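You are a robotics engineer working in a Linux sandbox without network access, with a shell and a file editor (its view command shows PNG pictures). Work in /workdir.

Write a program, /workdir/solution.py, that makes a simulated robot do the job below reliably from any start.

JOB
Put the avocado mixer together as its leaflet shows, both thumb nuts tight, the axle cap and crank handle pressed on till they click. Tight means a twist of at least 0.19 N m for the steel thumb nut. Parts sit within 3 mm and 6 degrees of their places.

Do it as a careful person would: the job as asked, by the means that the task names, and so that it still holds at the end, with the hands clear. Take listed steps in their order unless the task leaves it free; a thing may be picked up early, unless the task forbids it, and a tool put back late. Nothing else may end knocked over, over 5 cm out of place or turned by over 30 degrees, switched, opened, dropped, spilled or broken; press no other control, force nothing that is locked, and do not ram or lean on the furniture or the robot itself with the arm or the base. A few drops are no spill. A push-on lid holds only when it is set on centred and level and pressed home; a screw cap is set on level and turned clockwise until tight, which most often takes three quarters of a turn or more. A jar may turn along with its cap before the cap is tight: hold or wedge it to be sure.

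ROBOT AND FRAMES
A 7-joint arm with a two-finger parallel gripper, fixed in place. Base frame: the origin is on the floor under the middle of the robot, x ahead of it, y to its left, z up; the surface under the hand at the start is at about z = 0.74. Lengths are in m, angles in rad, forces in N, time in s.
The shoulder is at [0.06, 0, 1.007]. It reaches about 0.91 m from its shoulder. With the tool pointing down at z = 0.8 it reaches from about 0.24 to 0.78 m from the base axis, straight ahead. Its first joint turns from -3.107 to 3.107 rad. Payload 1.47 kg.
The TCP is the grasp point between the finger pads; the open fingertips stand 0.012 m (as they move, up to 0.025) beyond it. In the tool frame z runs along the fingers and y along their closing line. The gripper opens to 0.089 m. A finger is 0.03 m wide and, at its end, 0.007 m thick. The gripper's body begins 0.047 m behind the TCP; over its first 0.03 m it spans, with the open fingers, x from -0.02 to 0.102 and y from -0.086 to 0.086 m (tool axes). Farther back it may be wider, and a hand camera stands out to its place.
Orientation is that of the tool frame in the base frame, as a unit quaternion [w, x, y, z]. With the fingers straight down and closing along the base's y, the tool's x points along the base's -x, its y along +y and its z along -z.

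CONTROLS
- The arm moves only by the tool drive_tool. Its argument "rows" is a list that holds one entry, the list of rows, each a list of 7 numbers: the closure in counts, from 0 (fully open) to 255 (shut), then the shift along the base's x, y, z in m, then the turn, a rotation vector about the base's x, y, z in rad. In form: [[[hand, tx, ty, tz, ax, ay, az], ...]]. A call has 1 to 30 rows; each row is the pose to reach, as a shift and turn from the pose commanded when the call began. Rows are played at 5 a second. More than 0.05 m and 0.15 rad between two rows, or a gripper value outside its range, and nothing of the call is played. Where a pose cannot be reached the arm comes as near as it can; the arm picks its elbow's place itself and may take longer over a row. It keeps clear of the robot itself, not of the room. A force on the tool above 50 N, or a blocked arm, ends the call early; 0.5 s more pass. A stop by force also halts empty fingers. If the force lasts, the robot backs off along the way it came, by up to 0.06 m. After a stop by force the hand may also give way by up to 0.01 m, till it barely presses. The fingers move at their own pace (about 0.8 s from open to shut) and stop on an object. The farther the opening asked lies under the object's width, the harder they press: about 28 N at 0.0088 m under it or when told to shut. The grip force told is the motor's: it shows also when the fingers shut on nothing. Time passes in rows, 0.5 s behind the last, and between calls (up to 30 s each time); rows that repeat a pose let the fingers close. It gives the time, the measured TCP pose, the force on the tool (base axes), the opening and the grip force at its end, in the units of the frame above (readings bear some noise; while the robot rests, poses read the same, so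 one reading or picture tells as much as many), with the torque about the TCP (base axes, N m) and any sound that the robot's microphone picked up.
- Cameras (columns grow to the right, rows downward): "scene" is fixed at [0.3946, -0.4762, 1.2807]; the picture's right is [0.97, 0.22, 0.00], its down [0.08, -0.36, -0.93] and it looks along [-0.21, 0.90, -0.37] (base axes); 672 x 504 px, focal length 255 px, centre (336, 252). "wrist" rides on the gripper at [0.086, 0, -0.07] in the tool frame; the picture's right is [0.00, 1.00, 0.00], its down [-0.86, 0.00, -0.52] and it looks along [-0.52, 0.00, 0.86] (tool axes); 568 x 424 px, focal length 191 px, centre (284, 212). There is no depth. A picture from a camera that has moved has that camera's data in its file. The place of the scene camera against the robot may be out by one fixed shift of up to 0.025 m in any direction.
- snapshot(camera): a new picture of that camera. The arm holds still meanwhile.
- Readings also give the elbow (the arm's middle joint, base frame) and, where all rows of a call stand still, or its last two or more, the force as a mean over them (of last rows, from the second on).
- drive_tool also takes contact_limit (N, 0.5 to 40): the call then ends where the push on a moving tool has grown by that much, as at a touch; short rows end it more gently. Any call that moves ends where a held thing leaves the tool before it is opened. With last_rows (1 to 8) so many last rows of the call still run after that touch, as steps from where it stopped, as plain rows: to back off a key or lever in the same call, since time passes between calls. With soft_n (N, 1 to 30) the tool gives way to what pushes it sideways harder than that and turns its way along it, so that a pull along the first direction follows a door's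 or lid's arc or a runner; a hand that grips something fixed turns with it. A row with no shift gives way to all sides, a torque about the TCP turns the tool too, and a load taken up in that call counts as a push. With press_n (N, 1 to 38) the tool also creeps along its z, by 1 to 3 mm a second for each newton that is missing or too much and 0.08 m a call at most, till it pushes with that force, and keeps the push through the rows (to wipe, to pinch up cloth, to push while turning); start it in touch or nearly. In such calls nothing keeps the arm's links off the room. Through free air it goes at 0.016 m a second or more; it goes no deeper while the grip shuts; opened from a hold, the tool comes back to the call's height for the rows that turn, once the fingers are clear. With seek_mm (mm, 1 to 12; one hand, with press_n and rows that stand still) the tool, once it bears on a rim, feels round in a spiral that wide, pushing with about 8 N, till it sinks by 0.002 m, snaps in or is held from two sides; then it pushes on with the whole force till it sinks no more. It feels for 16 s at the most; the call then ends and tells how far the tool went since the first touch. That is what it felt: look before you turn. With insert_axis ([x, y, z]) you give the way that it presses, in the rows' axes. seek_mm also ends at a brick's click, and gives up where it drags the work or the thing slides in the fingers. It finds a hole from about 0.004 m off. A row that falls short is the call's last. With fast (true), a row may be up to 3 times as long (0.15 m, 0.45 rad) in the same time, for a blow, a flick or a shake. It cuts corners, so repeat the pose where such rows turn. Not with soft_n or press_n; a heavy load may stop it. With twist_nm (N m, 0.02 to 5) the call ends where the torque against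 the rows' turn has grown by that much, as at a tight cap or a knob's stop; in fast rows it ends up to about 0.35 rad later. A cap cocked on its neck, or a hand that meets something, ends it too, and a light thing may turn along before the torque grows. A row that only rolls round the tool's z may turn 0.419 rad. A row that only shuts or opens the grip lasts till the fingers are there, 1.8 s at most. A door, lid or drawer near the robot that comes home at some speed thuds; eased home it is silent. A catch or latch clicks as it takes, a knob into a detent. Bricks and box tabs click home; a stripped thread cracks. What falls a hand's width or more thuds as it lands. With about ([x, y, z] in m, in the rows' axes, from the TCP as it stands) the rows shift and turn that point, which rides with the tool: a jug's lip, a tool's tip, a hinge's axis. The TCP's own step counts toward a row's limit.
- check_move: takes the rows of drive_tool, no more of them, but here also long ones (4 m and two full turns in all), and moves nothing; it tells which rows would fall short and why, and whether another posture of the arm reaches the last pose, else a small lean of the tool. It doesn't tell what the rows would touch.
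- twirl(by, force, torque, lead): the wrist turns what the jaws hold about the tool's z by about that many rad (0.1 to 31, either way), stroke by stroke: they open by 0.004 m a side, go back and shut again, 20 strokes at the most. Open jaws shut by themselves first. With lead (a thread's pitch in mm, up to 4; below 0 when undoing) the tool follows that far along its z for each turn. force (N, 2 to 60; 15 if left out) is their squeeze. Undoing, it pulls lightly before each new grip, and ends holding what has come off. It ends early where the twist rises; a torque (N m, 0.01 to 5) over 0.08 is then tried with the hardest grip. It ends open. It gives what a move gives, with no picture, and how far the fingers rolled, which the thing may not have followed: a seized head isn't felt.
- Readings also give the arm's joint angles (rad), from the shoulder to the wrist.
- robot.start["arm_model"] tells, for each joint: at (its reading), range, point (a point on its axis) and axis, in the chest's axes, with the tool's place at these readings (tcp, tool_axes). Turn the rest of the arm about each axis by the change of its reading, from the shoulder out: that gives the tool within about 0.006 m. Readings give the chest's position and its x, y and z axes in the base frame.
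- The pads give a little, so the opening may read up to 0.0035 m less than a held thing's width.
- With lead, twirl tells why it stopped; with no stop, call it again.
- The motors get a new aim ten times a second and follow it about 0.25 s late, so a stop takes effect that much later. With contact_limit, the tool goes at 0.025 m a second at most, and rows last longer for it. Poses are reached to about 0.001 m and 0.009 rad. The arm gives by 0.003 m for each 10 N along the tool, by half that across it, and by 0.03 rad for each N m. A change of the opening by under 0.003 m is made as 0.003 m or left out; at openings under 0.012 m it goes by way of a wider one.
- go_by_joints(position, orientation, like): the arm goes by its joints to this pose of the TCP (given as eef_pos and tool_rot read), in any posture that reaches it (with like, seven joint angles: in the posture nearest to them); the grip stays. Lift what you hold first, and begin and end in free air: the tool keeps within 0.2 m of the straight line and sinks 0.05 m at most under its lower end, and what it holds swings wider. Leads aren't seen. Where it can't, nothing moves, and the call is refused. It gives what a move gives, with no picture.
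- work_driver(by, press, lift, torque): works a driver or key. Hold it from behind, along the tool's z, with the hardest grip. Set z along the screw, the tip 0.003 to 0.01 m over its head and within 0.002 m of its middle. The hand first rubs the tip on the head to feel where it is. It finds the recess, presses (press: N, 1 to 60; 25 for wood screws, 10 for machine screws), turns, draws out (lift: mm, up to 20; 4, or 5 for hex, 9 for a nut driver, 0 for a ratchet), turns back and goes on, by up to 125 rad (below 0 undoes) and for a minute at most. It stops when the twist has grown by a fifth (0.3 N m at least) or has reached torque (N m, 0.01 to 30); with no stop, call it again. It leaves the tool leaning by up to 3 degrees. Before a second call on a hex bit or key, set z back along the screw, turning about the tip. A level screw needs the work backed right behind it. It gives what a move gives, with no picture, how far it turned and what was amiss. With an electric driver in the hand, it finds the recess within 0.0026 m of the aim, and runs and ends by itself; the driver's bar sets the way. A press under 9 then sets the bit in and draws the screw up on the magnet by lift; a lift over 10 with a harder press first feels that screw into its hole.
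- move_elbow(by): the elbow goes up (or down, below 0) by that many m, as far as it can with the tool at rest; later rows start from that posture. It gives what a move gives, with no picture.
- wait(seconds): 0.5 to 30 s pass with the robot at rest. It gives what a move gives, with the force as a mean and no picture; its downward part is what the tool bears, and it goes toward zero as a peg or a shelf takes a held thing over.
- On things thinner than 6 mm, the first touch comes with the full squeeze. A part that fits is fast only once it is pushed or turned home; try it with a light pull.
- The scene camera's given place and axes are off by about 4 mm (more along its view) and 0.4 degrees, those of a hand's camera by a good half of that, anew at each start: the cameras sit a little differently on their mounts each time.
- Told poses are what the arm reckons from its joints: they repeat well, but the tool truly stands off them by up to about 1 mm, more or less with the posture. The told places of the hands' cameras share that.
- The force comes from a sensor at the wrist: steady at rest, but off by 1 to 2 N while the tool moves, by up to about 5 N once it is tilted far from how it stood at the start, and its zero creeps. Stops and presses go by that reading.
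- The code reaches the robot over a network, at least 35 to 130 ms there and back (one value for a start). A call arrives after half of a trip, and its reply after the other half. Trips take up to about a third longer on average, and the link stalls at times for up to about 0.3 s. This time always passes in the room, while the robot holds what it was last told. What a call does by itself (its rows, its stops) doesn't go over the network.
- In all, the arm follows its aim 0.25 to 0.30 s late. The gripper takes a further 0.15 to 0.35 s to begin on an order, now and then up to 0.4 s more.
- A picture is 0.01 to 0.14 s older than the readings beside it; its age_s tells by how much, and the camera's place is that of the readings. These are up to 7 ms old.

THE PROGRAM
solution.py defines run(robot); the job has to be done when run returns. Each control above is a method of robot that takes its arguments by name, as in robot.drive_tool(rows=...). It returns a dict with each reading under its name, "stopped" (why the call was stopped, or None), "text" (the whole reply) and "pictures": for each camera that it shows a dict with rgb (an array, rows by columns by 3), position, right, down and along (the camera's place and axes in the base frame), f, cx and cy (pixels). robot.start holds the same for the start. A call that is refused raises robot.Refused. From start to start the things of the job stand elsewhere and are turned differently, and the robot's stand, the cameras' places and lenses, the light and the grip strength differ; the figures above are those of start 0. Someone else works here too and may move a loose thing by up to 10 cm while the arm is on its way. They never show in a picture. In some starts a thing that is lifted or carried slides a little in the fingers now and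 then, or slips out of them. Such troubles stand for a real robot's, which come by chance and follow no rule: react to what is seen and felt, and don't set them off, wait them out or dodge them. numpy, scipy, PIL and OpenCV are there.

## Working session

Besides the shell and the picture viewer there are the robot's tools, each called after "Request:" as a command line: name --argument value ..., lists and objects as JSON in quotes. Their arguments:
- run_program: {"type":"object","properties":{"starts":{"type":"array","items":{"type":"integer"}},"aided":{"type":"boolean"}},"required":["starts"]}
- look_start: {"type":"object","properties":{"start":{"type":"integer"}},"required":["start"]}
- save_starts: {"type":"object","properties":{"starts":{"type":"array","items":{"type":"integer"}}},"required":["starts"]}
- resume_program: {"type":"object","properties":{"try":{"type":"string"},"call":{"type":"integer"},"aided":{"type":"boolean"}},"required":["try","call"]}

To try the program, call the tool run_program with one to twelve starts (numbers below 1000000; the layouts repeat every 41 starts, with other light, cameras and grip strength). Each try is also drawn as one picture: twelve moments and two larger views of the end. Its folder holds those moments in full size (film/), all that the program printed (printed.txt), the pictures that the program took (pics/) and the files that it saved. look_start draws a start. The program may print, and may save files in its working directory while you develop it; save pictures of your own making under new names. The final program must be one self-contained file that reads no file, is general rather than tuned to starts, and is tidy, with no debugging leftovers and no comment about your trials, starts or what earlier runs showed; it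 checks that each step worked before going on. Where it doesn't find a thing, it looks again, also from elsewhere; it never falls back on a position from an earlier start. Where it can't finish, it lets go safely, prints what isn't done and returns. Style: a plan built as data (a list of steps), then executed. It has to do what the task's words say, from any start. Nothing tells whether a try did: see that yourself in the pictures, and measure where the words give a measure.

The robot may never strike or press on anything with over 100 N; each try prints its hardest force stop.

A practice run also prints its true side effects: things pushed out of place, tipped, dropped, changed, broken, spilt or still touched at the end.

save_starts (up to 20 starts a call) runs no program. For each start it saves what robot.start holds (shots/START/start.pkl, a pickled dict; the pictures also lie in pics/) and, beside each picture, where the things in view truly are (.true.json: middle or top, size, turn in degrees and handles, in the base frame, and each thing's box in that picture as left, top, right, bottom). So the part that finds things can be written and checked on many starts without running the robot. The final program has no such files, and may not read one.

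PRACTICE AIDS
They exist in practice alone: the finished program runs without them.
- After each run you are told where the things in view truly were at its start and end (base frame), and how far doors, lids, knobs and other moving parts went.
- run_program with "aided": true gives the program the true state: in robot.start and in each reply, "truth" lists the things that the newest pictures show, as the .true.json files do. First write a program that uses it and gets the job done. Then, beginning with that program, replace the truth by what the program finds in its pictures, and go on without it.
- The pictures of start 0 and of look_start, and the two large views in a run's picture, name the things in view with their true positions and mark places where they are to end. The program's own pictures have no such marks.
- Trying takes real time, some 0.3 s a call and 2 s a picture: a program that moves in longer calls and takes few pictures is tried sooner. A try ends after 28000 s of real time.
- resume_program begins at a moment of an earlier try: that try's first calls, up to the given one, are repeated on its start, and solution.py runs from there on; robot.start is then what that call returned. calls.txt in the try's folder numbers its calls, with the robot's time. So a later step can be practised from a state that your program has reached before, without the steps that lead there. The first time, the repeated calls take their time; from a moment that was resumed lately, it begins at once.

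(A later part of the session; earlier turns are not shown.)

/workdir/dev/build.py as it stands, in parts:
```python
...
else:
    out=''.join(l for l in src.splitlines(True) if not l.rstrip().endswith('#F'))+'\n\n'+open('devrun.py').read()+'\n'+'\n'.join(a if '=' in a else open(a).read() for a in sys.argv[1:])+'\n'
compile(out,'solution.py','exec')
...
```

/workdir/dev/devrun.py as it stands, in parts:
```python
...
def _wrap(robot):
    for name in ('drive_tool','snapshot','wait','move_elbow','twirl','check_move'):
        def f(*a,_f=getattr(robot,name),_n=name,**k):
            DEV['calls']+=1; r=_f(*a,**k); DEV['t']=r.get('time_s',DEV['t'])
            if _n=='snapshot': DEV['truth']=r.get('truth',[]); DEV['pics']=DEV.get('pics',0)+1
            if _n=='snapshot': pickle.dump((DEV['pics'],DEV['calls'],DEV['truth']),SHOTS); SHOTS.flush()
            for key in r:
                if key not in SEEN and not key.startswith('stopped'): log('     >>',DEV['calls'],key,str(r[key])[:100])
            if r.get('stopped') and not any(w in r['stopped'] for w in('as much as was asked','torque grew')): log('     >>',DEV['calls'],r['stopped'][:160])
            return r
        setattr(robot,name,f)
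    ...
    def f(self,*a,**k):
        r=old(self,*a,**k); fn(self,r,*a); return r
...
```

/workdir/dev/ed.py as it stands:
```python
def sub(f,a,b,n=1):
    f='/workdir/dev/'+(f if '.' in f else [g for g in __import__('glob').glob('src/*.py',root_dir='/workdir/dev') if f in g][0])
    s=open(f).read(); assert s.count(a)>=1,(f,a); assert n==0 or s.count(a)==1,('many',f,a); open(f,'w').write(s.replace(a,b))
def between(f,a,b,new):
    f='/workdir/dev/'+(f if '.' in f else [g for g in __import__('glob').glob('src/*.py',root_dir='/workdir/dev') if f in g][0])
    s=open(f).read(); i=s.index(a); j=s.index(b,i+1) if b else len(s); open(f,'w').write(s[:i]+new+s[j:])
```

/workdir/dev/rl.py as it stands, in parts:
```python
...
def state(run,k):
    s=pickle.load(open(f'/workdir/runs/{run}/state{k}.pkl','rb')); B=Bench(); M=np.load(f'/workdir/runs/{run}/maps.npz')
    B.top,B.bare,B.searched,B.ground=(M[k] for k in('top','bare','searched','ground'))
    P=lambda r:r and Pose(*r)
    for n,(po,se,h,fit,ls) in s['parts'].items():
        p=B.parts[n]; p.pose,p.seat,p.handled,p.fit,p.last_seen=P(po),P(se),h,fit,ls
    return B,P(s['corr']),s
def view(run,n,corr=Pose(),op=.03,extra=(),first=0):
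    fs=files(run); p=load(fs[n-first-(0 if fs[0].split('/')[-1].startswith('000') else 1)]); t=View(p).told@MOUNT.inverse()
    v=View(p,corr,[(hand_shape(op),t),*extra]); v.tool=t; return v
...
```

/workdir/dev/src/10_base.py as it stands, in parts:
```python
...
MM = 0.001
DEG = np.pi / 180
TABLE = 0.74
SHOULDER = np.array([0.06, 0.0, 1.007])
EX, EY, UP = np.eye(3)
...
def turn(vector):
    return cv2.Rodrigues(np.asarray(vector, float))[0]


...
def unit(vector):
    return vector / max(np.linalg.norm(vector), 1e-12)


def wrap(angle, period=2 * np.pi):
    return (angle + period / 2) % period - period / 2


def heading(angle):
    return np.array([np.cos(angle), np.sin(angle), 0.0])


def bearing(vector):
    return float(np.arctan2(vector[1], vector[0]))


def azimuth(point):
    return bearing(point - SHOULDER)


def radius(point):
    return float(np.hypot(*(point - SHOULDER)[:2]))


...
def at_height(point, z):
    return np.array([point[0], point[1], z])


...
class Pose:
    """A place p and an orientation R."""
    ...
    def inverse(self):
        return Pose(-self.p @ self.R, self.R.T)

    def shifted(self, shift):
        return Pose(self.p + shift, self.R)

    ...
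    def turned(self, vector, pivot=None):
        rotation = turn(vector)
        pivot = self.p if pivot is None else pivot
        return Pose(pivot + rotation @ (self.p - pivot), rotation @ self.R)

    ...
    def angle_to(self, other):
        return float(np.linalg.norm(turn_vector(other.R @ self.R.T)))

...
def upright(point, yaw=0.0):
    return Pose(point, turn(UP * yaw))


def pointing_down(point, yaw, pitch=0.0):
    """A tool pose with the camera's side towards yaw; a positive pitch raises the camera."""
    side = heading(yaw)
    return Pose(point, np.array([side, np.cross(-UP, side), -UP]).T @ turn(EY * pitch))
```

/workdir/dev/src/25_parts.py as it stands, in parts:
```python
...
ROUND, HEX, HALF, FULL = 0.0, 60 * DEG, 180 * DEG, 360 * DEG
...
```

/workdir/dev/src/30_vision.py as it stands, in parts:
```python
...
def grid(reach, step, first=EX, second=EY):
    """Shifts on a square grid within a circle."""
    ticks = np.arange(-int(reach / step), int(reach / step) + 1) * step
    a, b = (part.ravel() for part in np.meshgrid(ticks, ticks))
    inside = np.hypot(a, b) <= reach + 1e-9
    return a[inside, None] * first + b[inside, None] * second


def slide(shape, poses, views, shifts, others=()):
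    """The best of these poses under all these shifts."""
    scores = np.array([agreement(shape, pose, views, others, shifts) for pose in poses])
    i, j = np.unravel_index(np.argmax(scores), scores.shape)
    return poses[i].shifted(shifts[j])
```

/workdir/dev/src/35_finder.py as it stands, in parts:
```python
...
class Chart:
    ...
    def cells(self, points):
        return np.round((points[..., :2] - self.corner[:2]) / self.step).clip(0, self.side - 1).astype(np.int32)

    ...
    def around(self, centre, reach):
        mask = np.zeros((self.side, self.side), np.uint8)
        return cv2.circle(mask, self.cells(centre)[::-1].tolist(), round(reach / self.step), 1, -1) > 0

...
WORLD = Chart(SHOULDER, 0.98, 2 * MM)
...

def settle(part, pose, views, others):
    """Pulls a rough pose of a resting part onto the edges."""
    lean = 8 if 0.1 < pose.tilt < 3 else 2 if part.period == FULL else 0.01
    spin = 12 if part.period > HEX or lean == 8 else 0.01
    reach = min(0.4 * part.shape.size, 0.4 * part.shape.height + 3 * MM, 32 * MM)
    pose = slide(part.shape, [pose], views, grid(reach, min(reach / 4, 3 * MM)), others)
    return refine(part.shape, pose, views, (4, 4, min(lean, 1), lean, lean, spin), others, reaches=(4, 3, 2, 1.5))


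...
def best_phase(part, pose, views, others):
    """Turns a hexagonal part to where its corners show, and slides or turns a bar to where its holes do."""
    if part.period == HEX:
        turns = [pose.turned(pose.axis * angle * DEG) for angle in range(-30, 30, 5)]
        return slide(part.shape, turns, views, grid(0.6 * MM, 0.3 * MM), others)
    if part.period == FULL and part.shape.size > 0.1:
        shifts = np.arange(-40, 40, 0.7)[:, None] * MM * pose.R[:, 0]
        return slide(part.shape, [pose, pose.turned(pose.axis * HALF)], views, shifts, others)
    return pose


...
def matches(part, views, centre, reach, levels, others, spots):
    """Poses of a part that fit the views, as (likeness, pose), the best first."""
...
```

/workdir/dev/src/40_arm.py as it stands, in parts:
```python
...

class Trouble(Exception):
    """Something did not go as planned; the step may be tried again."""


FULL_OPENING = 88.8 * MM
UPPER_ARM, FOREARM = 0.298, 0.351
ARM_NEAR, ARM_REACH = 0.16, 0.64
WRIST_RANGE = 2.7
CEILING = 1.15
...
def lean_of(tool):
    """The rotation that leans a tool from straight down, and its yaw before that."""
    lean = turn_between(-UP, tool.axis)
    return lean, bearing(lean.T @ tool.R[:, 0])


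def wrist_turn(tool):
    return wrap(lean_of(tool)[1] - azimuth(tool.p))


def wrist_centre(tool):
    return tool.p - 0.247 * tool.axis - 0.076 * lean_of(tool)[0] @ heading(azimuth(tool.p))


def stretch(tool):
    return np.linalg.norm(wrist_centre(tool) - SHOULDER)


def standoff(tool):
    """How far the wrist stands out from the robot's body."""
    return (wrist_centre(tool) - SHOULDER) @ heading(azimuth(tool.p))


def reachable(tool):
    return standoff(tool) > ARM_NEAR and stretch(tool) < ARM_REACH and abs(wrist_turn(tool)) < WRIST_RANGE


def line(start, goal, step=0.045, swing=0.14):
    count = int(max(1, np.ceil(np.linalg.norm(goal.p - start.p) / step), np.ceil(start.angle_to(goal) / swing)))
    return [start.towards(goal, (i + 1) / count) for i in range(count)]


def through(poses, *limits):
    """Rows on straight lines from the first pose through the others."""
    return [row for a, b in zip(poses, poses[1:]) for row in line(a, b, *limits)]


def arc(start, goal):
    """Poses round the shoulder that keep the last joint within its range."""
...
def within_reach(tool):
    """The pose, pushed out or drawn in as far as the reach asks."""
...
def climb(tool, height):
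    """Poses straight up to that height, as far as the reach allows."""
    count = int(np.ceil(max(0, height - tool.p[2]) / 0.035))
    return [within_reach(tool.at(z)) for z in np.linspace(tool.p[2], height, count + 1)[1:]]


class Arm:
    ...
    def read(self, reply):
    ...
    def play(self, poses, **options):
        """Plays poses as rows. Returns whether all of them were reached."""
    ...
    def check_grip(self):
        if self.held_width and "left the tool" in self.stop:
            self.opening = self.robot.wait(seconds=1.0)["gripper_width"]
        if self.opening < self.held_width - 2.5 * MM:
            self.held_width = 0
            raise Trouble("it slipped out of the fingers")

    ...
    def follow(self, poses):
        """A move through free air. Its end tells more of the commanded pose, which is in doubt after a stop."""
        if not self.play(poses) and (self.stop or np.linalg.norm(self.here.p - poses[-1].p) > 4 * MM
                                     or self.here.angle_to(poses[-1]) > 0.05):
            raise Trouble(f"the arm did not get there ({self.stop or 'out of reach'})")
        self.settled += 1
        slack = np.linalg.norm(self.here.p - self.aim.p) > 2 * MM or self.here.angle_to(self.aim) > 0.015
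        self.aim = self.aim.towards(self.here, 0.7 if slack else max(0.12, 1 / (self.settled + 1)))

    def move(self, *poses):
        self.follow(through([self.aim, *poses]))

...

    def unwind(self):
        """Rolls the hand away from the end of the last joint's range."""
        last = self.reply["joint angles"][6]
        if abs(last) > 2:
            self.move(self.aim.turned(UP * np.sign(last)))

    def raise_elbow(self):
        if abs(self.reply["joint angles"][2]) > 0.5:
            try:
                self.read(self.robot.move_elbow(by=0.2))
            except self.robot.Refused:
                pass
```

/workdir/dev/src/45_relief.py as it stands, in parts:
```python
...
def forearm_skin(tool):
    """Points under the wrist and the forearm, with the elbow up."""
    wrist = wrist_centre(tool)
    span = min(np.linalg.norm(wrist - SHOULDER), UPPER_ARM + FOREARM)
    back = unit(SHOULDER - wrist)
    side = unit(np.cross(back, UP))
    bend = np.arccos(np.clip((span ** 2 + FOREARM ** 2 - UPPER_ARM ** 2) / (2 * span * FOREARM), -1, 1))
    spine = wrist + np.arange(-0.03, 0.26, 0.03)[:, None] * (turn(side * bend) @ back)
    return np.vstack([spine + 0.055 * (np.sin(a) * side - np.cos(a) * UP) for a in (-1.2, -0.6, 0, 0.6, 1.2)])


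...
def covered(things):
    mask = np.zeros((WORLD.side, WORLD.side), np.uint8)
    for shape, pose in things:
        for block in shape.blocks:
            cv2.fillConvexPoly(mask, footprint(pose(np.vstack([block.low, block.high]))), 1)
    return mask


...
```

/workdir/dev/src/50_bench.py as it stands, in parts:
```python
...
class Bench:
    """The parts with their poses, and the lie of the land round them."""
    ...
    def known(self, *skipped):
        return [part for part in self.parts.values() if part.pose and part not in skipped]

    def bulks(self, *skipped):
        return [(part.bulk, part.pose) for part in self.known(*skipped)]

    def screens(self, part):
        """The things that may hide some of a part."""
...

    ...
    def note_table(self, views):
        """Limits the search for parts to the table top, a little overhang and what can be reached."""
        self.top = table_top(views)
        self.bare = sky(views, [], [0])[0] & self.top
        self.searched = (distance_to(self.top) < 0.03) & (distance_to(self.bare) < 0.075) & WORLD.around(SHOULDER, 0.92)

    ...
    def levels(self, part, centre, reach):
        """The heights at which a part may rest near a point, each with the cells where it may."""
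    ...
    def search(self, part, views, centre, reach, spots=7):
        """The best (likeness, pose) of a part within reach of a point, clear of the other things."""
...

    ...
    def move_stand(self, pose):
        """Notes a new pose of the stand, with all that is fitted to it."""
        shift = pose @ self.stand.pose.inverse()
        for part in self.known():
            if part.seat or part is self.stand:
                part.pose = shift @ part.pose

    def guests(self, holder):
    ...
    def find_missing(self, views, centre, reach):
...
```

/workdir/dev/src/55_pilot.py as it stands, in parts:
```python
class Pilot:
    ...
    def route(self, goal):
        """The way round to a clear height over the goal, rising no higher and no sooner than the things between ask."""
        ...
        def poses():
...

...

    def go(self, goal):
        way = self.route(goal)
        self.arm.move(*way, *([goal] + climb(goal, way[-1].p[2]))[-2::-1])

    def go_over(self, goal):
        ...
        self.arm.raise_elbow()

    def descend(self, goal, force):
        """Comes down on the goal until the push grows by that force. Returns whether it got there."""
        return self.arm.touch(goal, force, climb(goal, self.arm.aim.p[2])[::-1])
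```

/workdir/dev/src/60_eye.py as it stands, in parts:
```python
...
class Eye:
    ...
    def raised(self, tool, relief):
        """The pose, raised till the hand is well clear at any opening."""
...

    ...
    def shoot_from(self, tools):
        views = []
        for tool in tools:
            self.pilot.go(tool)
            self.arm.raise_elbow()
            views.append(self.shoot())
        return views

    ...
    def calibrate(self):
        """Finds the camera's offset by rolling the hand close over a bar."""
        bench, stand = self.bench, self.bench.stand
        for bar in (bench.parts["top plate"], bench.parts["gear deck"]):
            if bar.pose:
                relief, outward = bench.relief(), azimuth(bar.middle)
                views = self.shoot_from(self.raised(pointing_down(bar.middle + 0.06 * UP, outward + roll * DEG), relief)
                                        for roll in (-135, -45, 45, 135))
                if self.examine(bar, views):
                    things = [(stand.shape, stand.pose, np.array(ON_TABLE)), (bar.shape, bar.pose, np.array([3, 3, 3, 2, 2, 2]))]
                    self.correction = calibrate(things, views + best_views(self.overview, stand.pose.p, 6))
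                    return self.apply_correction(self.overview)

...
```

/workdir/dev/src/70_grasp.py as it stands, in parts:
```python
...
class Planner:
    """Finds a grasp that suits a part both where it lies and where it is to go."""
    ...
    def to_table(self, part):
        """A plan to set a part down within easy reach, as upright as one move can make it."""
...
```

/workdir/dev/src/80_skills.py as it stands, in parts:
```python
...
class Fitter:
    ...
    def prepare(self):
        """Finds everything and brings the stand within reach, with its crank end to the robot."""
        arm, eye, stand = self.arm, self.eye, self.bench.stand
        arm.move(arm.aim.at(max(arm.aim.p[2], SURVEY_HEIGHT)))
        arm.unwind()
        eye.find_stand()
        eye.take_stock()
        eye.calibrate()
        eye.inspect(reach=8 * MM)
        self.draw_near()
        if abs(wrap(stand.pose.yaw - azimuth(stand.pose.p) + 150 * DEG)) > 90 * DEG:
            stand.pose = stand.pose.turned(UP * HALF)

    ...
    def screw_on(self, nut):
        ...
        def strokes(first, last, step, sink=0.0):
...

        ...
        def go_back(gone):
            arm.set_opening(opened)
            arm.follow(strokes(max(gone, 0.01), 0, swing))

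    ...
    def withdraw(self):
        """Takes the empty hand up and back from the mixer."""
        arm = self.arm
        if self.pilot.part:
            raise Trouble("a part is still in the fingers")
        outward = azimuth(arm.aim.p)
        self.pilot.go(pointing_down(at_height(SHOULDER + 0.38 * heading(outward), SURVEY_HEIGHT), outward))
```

```bash
cd /workdir/dev; cat > /tmp/q.py <<'E'
from rl import *
def log(*a): pass
run='024_start9'; B,corr,_=state(run,16); h=B.parts['handle']; h.pose=None
V=[view(run,n,corr,.052) for n in (115,116)]
sc,h.pose=B.search(h,V,np.array([.236,.576,.75]),.03); print(sc)
g,t=Planner(B).to_table(h); a=h.pose@g.tool
def j7(tool):
    u=lean_of(tool)[0]@heading(azimuth(tool.p))
    for _ in range(6):
        w=tool.p-.247*tool.axis-.076*u; span=min(np.linalg.norm(w-SHOULDER),.649); back=unit(SHOULDER-w); side=unit(np.cross(back,UP))
        bend=np.arccos(np.clip((span**2+FOREARM**2-UPPER_ARM**2)/(2*span*FOREARM),-1,1)); f=-(turn(side*bend)@back)
        u=unit(f-(f@tool.axis)*tool.axis)
    return round(np.arctan2(-np.cross(u,tool.R[:,0])@tool.axis,u@tool.R[:,0])/DEG), round(np.arccos(f@tool.axis)/DEG)
print(a.p,t.p, view(run,117).tool.p)
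print([(round(wrist_turn(p)/DEG),round(180-p.tilt/DEG),*j7(p)) for p in [a]+arc(a.shifted(UP*.05),t.shifted(UP*.05))[::2]])
E
python - < /tmp/q.py; sed -n 686,694p ../runs/024_start9/calls.txt | tr '\n' ';'; ls ../runs/024_start9/pics | tail -2; cat ../runs/024_start9/pics/$(ls ../runs/024_start9/pics | grep json | tail -1) | head -c 300
```

```text
0.5124639760328848
   plan handle 31 4.1 pitch -45 25.6 [ 0.  0. 33.] roll -13 76
[0.22278911 0.55310245 0.76972373] [0.22650272 0.58088944 0.78686585] [0.22527574 0.55635692 0.80455799]
[(-13, 43, -64, 11), (-9, 41, -39, 13), (-1, 38, -49, 15), (7, 35, -38, 22), (14, 33, -26, 31), (22, 31, -14, 39), (30, 31, -4, 47), (37, 31, 6, 56), (45, 33, 16, 64), (53, 35, 26, 72), (61, 38, 36, 80), (68, 41, 46, 88), (76, 45, 57, 97)]
686 1114.7 s snapshot;687 1120.0 s drive_tool;688 1121.0 s move_elbow;689 1121.0 s snapshot;690 1123.3 s drive_tool;691 1124.7 s drive_tool;692 1126.4 s drive_tool;693 1131.4 s drive_tool;694 1132.6 s drive_tool;742_wrist.json
742_wrist.png
{"position": [0.2227, 0.5513, 0.9153], "right": [0.8729, -0.488, -0.002], "down": [-0.4506, -0.8044, -0.3873], "along": [0.1874, 0.3389, -0.922], "f": 190.6, "cx": 284.0, "cy": 212.0, "age_s": 0.038}
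```

```bash
cd /workdir/dev; cat > /tmp/e.py <<'E'
from ed import *
sub('arm','''def reachable(tool):
    return standoff(tool) > ARM_NEAR and stretch(tool) < ARM_REACH and abs(wrist_turn(tool)) < WRIST_RANGE
''','''def forearm(wrist):
    """The direction from the wrist to the elbow, with the elbow up."""
    span, back = min(np.linalg.norm(wrist - SHOULDER), UPPER_ARM + FOREARM), unit(SHOULDER - wrist)
    bend = np.arccos(np.clip((span ** 2 + FOREARM ** 2 - UPPER_ARM ** 2) / (2 * span * FOREARM), -1, 1))
    return turn(unit(np.cross(back, UP)) * bend) @ back


def wrist_suits(tool):
    """Whether the wrist stays well bent, so that it can't flip over, and the last joint within its range."""
    ahead, roll = -forearm(wrist_centre(tool)) @ tool.R, wrist_turn(tool)
    swing = wrap(bearing(ahead) - roll)
    return ahead[2] < np.cos(20 * DEG) and abs(swing) < 75 * DEG and max(abs(roll), abs(roll + swing)) < WRIST_RANGE


def reachable(tool):
    return stretch(tool) < ARM_REACH and standoff(tool) > ARM_NEAR and wrist_suits(tool)
''')
between('relief',"    span = min(np.linalg.norm(wrist","    return np.vstack([spine","""    side = unit(np.cross(SHOULDER - wrist, UP))
    spine = wrist + np.arange(-0.03, 0.26, 0.03)[:, None] * forearm(wrist)
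""")
sub('arm','''class Trouble(Exception):
    """Something did not go as planned; the step may be tried again."""
''','''class Trouble(Exception):
    """Something did not go as planned; the step may be tried again."""


class OutOfReach(Trouble):
    """The arm could not follow a move in the posture that it is in."""
''')
between('arm',"        if not self.play(poses) and (self.stop","        self.settled += 1","""        if not self.play(poses):
            if self.stop:
                raise Trouble(f"the arm was {self.stop}")
            if np.linalg.norm(self.here.p - poses[-1].p) > 4 * MM or self.here.angle_to(poses[-1]) > 0.05:
                raise OutOfReach("the arm did not get there")
""")
between('arm',"    def unwind(self):","    def raise_elbow",'''    def unwind(self, angle):
        """Rolls the hand away from the end of the last joint's range."""
        last = self.reply["joint angles"][6]
        if abs(last) > 2:
            self.play(line(self.aim, self.aim.turned(-self.aim.axis * np.sign(last) * angle)))

    def reset_posture(self):
        """Rises high over the table and takes the usual posture there."""
        for _ in range(6):
            if self.play(through([self.aim, *climb(self.aim, CEILING)])):
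                outward = azimuth(self.aim.p)
                goal = pointing_down(at_height(SHOULDER + 0.42 * heading(outward), CEILING), outward)
                self.read(self.robot.go_by_joints(position=goal.p.tolist(), like=[outward, -0.4, 0, 1.8, 0, 2.2, 0],
                                                  orientation=np.roll(Rotation.from_matrix(goal.R).as_quat(), 1).tolist()))
                self.aim, self.settled = self.here, 0
                return self.check_grip()
            self.unwind(0.3)

''')
sub('skills',"arm.unwind()","arm.unwind(1.0)")
between('pilot',"    def go(self, goal):","    def descend",'''    def go_over(self, goal, down=False):
        """Goes to a clear height over the goal, or down to it."""
        def travel():
            way = self.route(goal)
            self.arm.move(*way, *([goal] + climb(goal, way[-1].p[2]))[-2::-1] * down)

        try:
            travel()
        except OutOfReach:
            log("   NOTE posture", np.round(self.arm.reply["joint angles"], 1))  #D
            self.arm.reset_posture()
            travel()
        self.arm.raise_elbow()

''')
sub('eye',"""            self.pilot.go(tool)
            self.arm.raise_elbow()
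""","""            self.pilot.go_over(tool, down=True)
""")
sub('skills',"SURVEY_HEIGHT), outward))","SURVEY_HEIGHT), outward), down=True)")
sub('skills',"self.pilot.go(pointing_down","self.pilot.go_over(pointing_down")
sub('devrun.py',"'twirl','check_move'","'go_by_joints'")
# bars
sub('finder','''    pose = slide(part.shape, [pose], views, grid(reach''','''    if is_bar(part):
        pose = slide(part.shape, [pose], views, np.vstack([grid(6 * MM, 3 * MM) + x * MM * pose.R[:, 0] for x in range(-100, 101, 10)]), others)
    pose = slide(part.shape, [pose], views, grid(reach''')
sub('finder',"    if part.period == FULL and part.shape.size > 0.1:\n","    if is_bar(part):\n")
sub('finder',"def settle(","def is_bar(part):\n    return part.period == FULL and part.shape.size > 0.1\n\n\ndef settle(")
sub('bench',"WORLD.around(SHOULDER, 0.92)","WORLD.around(SHOULDER, 0.89)")
sub('eye',"            if bar.pose:\n","            if bar.pose and radius(bar.middle) < 0.68:\n")
sub('eye',"self.shoot_from(self.raised(pointing_down(bar.middle + 0.06 * UP, outward + roll * DEG), relief)","self.shoot_from(within_reach(self.raised(pointing_down(bar.middle + 0.06 * UP, outward + roll * DEG), relief))")
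E
python - < /tmp/e.py; cat > /tmp/q.py <<'E'
from rl import *
def log(*a): pass
run='024_start4'
V=[view(run,n,Pose(),.0888) for n in range(1,10)]
B=Bench(); B.note_table(V); d=35*DEG
sc,po=B.search(B.stand,V,SHOULDER+.45*heading(d),.6); B.stand.pose=po
B.find_missing(V,SHOULDER+.45*heading(d),.6)
p=B.parts['top plate']; p.pose=None
print([(float(round(a,2)),b(p.shape.middle).round(2).tolist()) for a,b in matches(p,V,SHOULDER+.45*heading(d),.6,B.levels(p,SHOULDER+.45*heading(d),.6),B.screens(p),7)][:5])
run='024_start9'; B,corr,_=state(run,16); h=B.parts['handle']; h.pose=None
V=[view(run,n,corr,.052) for n in (115,116)]
sc,h.pose=B.search(h,V,np.array([.236,.576,.75]),.03)
g,t=Planner(B).to_table(h)
E
python - < /tmp/q.py; cd ../runs; echo "## 1"; sed -n '/== 6 crank axle/,$p' 024_start1/log.txt | grep -v "can row 1$" | sed -n 4,18p | tr -s ' '| cut -c1-120
```

```text
[(0.42, [0.43, 0.22, 0.76]), (0.21, [0.92, 0.19, 0.74]), (0.2, [0.83, 0.29, 0.74]), (0.19, [0.89, 0.22, 0.74]), (0.18, [0.83, 0.29, 0.74])]
   plan handle 31 inf
   plan handle 31 1.7 pitch -72 40 [-2.  0. 20.] roll 78 18
## 1
 there? 0.47 of 0.47, fit 0.49 [ 1.6 -0.8 0. ]
 picked w 8.7 [-0.5 0. -0.4] [ 0.1 0.2 -0.4]
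 TROUBLE it slipped out of the fingers
 located c235 p64 [0.64 0.042 0.791] r 0.58 fit 0.34 ERR [ 61.6 51.3 -34.5] tilt 0/3 dyaw -3.3
 plan crank axle 7 0.4 pitch 0 8.66 [ 0. 0. 70.] roll 30 -58
 there? 0.19 of 0.19, fit 0.34 [ 0.8 -0.8 0. ]
 picked w 0.0 [-0.5 -0. -0.3] [ 0.1 0.2 -0.5]
 TROUBLE the fingers did not close on it as they should
 located c245 p67 [0.639 0.042 0.791] r 0.58 fit 0.27 ERR [37.3 30.2 6.5] tilt 0/0 dyaw 7.1
 plan crank axle 7 0.5 pitch 0 8.66 [ 0. 0. 70.] roll -87 -58
 there? 0.18 of 0.18, fit 0.27 [ 0. -1.6 0. ]
 picked w 0.0 [ 0.2 -0. -0.3] [ 0.2 0.1 -0.5]
 TROUBLE the fingers did not close on it as they should
 located c255 p70 [0.639 0.042 0.791] r 0.58 fit 0.30 ERR [36.8 29.9 6.5] tilt 0/0 dyaw -22.7
 plan crank axle 7 0.3 pitch 0 8.66 [ 0. 0. 70.] roll 4 -58
```

```bash
cd /workdir/runs; f(){ grep -v "can row 1$" | tr -s ' '| cut -c1-135; }; echo "## 7"; sed -n '/== 16 handle/,$p' 024_start7/log.txt | f | sed -n 2,16p | grep -v search; echo "## 11"; sed -n '/== 14 second/,$p' 024_start11/log.txt | f | grep -v "turn \|search" | head -32; echo "## 12";  sed -n '/== 16 handle/,$p' 024_start12/log.txt | f | grep -v "search\|inf" | head -12
```

```text
## 7
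 located c565 p116 [0.701 0.459 0.752] r 0.79 fit 0.66 
 plan handle 7 inf
 plan handle 31 inf
 plan handle 31 7.3 pitch 69 40 [-2. 0. 20.] roll -4 11
 there? 0.03 of 0.04, fit 0.66 [-6.4 -4. -0. ]
 TROUBLE it has been moved
 not at handle [0.701 0.459 0.752] 0
 located c580 p123 [0.684 0.578 0.753] r 0.85 fit 0.65 
 plan handle 7 inf
 plan handle 31 inf
 plan handle 31 inf
 plan handle 31 inf
## 11
== 14 second nut call 461 t=819 cpu=66
 located c466 p115 [0.872 0.147 0.747] r 0.83 fit 0.86 ERR [-0.1 -0. -0.3] tilt 0/0
 plan second nut 7 inf
 plan second nut 31 4.7 pitch 34 26 [0. 0. 8.4] roll 5 -5
 there? 0.70 of 0.70, fit 0.86 [0. 0. 0.]
 picked w 25.5 [-0.4 0. 0.3] [ 0.1 0.1 -1. ]
 located c479 p118 [0.624 0.203 0.747] r 0.60 fit 0.80 ERR [ 0.1 -0.5 -0.4] tilt 0/0
 plan second nut 7 0.7 pitch 0 26 [0. 0. 8.4] roll -5 -54
 there? 0.58 of 0.58, fit 0.80 [0. 0. 0.]
 picked w 25.2 [-0. 0. -0.1] [ 0.2 0.2 -0.9]
 hold 0.64 0.57 [0. 0. 0.] [0. 0. 0.]
 in hand c486 p120 ERR [ 0.9 -1.1 -0.2] tilt 0/0
 stand stayed? 0.53 of 0.47
 gap 11.5 [-0.2 -0.3] [-1. -0.5 0.1] clicks 0
 twist 0 [1.4 0. ] 4.4
 twist 0 [0.7 1.2] 3.4
 twist 0 [-0.7 1.2] 3.3
 twist 0 [-1.4 0. ] -2.0
 twist 0 [-0.7 -1.2] -1.9
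 twist 0 [ 0.7 -1.2] 2.8
 twist 0 [2.8 0. ] 1.6
 twist 0 [2.3 1.6] 1.8
 twist 0 [0.9 2.7] 1.6
 twist 0 [-0.9 2.7] -1.6
 twist 0 [-2.3 1.6] -1.7
 twist 0 [-2.8 0. ] -2.6
 gap 5.5 [-1.1 -2. ] [ 2.1 2.1 -0.2] clicks 0
 stroke 95 from -5 lean 0
 TROUBLE row 1 steps farther than a row can; nothing moved
 stroke 95 from -5 lean 0
 tighten 0.0 [0.13 0.03 0.19 0.28 0.34 0.27 0.19 0.06]
 stand jump 3.6 fit 0.29
## 12
== 16 handle call 559 t=928 cpu=53
 located c563 p113 [0.732 0.067 0.751] r 0.68 fit 0.57 
 plan handle 31 4.2 pitch -45 25.6 [ 0. 0. 31.] roll -23 58
 there? 0.03 of 0.05, fit 0.57 [ 6.4 -4.8 0. ]
 TROUBLE it has been moved
 not at handle [0.732 0.067 0.751] 0
 located c581 p120 [0.829 0.103 0.75 ] r 0.78 fit 0.49 
 plan handle 31 13.2 pitch -34 25.6 [ 0. 0. 31.] roll 29 71
 there? 0.46 of 0.46, fit 0.49 [0. 0.8 0. ]
 TROUBLE the fingers met something on their way down
 located c591 p123 [0.829 0.102 0.75 ] r 0.78 fit 0.51 
 plan handle 31 14.7 pitch 55 25.6 [ 0. 0. 31.] roll -151 14
```

```bash
cd /workdir/runs; f(){ grep -v "can row 1$" | tr -s ' '| cut -c1-135; }; echo "## 11"; sed -n '/== 14 second/,$p' 024_start11/log.txt | f | grep -v "turn \|search" | sed -n 33,42p; sed -n '/== 14 second/,$p' 024_start11/log.txt | f | grep "turn " | head -4; echo "## 13"; cat 024_start13/log.txt | f | grep "pulls\|DRAGGED" | cut -c1-100; sed -n '/== 1 paddle/,/== 2/p' 024_start13/log.txt | f | grep "gap\|hold\|hand\|seat\|TROU\|picked"; sed -n '/== 3 gear/,$p' 024_start13/log.txt | f | grep -v "pulls\|DRAG\|drag\|jump" | head -6
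```

```text
## 11
 seated? 0.33 0.32 [-1.8 0.4 3.8] [-1.6 0.3 8.4] tilt 0.9
 seat c642 p122 ERR [ 4.8 -1.1 8. ] tilt 0/0 stand ERR [-2.1 -0.5 2.4] tilt 0/0 dyaw 0.3
 TROUBLE it does not sit in its place
 located c647 p124 [0.617 0.33 0.915] r 0.65 fit 0.60 ERR [ 0.5 -0.8 1. ] tilt 5/0
 plan second nut 7 3.0 pitch 0 26 [ 0. 0. 10.4] roll -99 -24
 there? 0.59 of 0.59, fit 0.60 [ 0. -0.8 0. ]
 picked w 25.5 [-0.4 -0. 0.5] [ 1. -0.3 -1.1]
 >> 653 stopped in row 6: the held thing left the tool; the commanded pose is now the measured one
 TROUBLE it slipped out of the fingers
 located c659 p127 [0.618 0.329 0.915] r 0.65 fit 0.63 ERR [ 0.7 -0.2 0.9] tilt 0/0
 turn 95 False 0.07 [-7.9 -6.1 2.8]
 turn 95 False 0.07 [-8.3 -4.8 2.7]
 turn 95 False 0.07 [-6. -6.3 3.3]
 turn 95 False 0.07 [-8.1 -6.3 3.4]
## 13
pulls 172 [(-1, 300), (-1, 270), (-1, 270), (-1, 300), (1, 150), (1, 150), (-1, 330), (-1, 330), (1,
 DRAGGED [0.6118 0.4073] 60.4
pulls 138 [(-1, 330), (-1, 330), (-1, 330), (-1, 330), (-1, 330), (1, 180), (1, 150), (1, 150), (1, 
 DRAGGED [0.6356 0.3879] 75.6
pulls 132 [(-1, 330), (-1, 330), (-1, 330), (-1, 330), (1, 180), (1, 180), (1, 180), (1, 180), (1, 1
 DRAGGED [0.6559 0.3644] 91.6
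pulls 119 [(1, 180), (1, 180), (1, 180), (1, 180), (1, 180), (1, 180), (1, 210), (1, 180), (1, 180),
 DRAGGED [0.6224 0.3704] 107.0
pulls 73 [(1, 180), (1, 180), (1, 180), (1, 180), (1, 210), (1, 180), (1, 180)]
 DRAGGED [0.5901 0.3798] 122.3
pulls 31 [(1, 240), (1, 210), (1, 180), (-1, 150)]
 DRAGGED [0.5718 0.3697] 132.3
pulls 10 []
pulls 10 []
pulls 10 []
pulls 10 []
pulls 10 []
pulls 10 []
 picked w 8.4 [-0.3 -0. -0.5] [0.1 0.1 0. ]
 hold 0.49 0.48 [0. 0. 0.] [0. 0. 0.]
 in hand c137 p37 ERR [-0.2 0.1 0.3] tilt 0/0 dyaw 0.3
 gap 0.2 [0.4 0.3] [0.5 0.3 1. ] clicks 0
 seated? 0.69 0.70 [-0.1 0.9 3.3] [-0.1 0.8 3.5] tilt 0.0
 seat c146 p39 ERR [ 0.8 -0.4 -0. ] tilt 0/0 dyaw 0.5 stand ERR [-0.2 0.6 -0. ] tilt 0/0 dyaw 0.3
 TROUBLE it does not sit in its place
 picked w 8.4 [ 0.1 -0. 0.1] [ 0.3 0.4 -0.3]
 hold 0.50 0.53 [0. 0. 0.] [0. 0. 0.]
 in hand c158 p43 ERR [ 0.8 -0.4 3.3] tilt 0/0 dyaw 0.6
 gap 3.3 [0.5 0.2] [0.1 0.2 1.1] clicks 0
 gap 3.1 [ 0.4 -0.2] [0.6 0.4 1. ] clicks 0
 gap 2.3 [-0.4 -1.2] [-0.3 0.2 1.3] clicks 0
 hold 0.50 0.51 [0. 0. 0.] [0. 0. 0.]
 in hand c215 p46 ERR [ 0.5 -1.2 2.5] tilt 0/1 dyaw 0.5
 gap 23.7 [-0.1 -0.1] [ 0.3 -0.2 0.2] clicks 0
 gap 2.0 [0.4 0.5] [0.8 0.3 1.2] clicks 0
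 gap 1.9 [ 0.6 -0.2] [1. 0. 0.9] clicks 0
 gap 1.2 [ 0.9 -0.3] [0.9 1.6 5.2] clicks 0
 seated? 0.69 0.69 [0.5 0.7 1.8] [0.5 0.7 2. ] tilt 0.1
 seat c271 p48 ERR [-0.2 -0.4 -0. ] tilt 0/0 dyaw -0.4 stand ERR [-0.2 0.6 -0. ] tilt 1/0 dyaw 0.3
== 3 gear deck call 291 t=540 cpu=50
 search gear deck 0.51 False
 located c295 p56 [0.501 0.284 0.761] r 0.52 fit 0.61 ERR [ 0.4 -0.1 -0. ] tilt 0/0 dyaw -0.0
 plan gear deck 7 inf
 plan gear deck 31 inf
 plan gear deck 13 inf
```

```bash
cd /workdir/dev; cat > /tmp/e.py <<'E'
from ed import *
sub('bench','''        shift = pose @ self.stand.pose.inverse()
        for part in self.known():
            if part.seat or part is self.stand:
                part.pose = shift @ part.pose
''','''        pose = upright(at_height(pose.p, TABLE), pose.yaw)
        shift, self.stand.pose = pose @ self.stand.pose.inverse(), pose
        for part in self.known():
            if part.seat:
                part.pose = shift @ part.pose
''')
sub('skills',"            arm.follow(strokes(max(gone, 0.01), 0, swing))","            arm.follow(line(arm.aim, start.turned(-UP * gone, axis)) + strokes(gone, 0, swing))")
E
python - < /tmp/e.py; cat > /tmp/q.py <<'E'
from rl import *
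ims=[]
for run,ns,pt in (('024_start7',(122,123),(.684,.578,.753)),('024_start12',(119,120),(.829,.103,.75))):
    B,corr,_=state(run,16); h=B.parts['handle']; h.pose=None; pt=np.array(pt)
    V=[view(run,n,corr,.052) for n in ns]
    sc,h.pose=B.search(h,V,pt,.03); print(sc,'axis vs outward',wrap(bearing(h.pose.axis)-azimuth(pt))/DEG, h.pose.tilt/DEG)
    ims.append(cv2.resize(V[0].smooth.clip(0,255).astype(np.uint8),(426,318)))
    c=WORLD.cells(pt); g=B.ground[c[0]-53:c[0]+53,c[1]-71:c[1]+71][::-1,::-1]; im=np.uint8(np.clip((g-TABLE)*2000,0,255)); im=np.dstack([im]*3); im[covered(B.bulks())[c[0]-53:c[0]+53,c[1]-71:c[1]+71][::-1,::-1]>0]=(0,200,0)
    ims.append(cv2.resize(im,(426,318),interpolation=0))
cv2.imwrite('/tmp/a.png',np.vstack([np.hstack(ims[:2]),np.hstack(ims[2:])])[:,:,::-1])
E
python - < /tmp/q.py
```

```text
0.5659976484199141 axis vs outward 143.41000974356623 87.14928810507593
0.3878702003161806 axis vs outward -151.96962526111443 87.08710188565594
```

View /tmp/a.png

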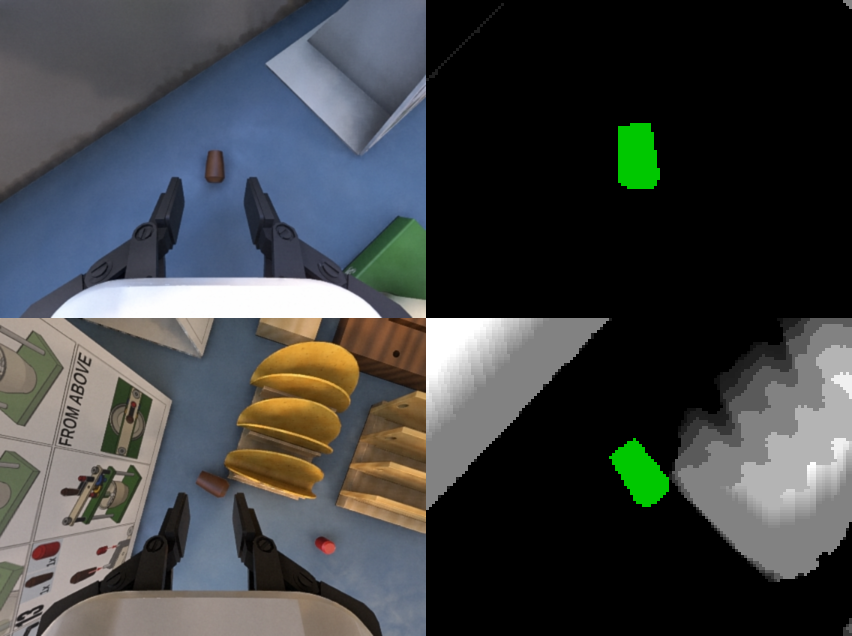

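```bash
cd /workdir/dev; wc -l src/*
```

```text
   122 src/10_base.py
   117 src/20_shapes.py
   152 src/25_parts.py
   196 src/30_vision.py
   200 src/35_finder.py
   234 src/40_arm.py
   121 src/45_relief.py
   102 src/50_bench.py
    53 src/55_pilot.py
   259 src/60_eye.py
   263 src/70_grasp.py
   360 src/80_skills.py
    61 src/90_plan.py
  2240 total
```

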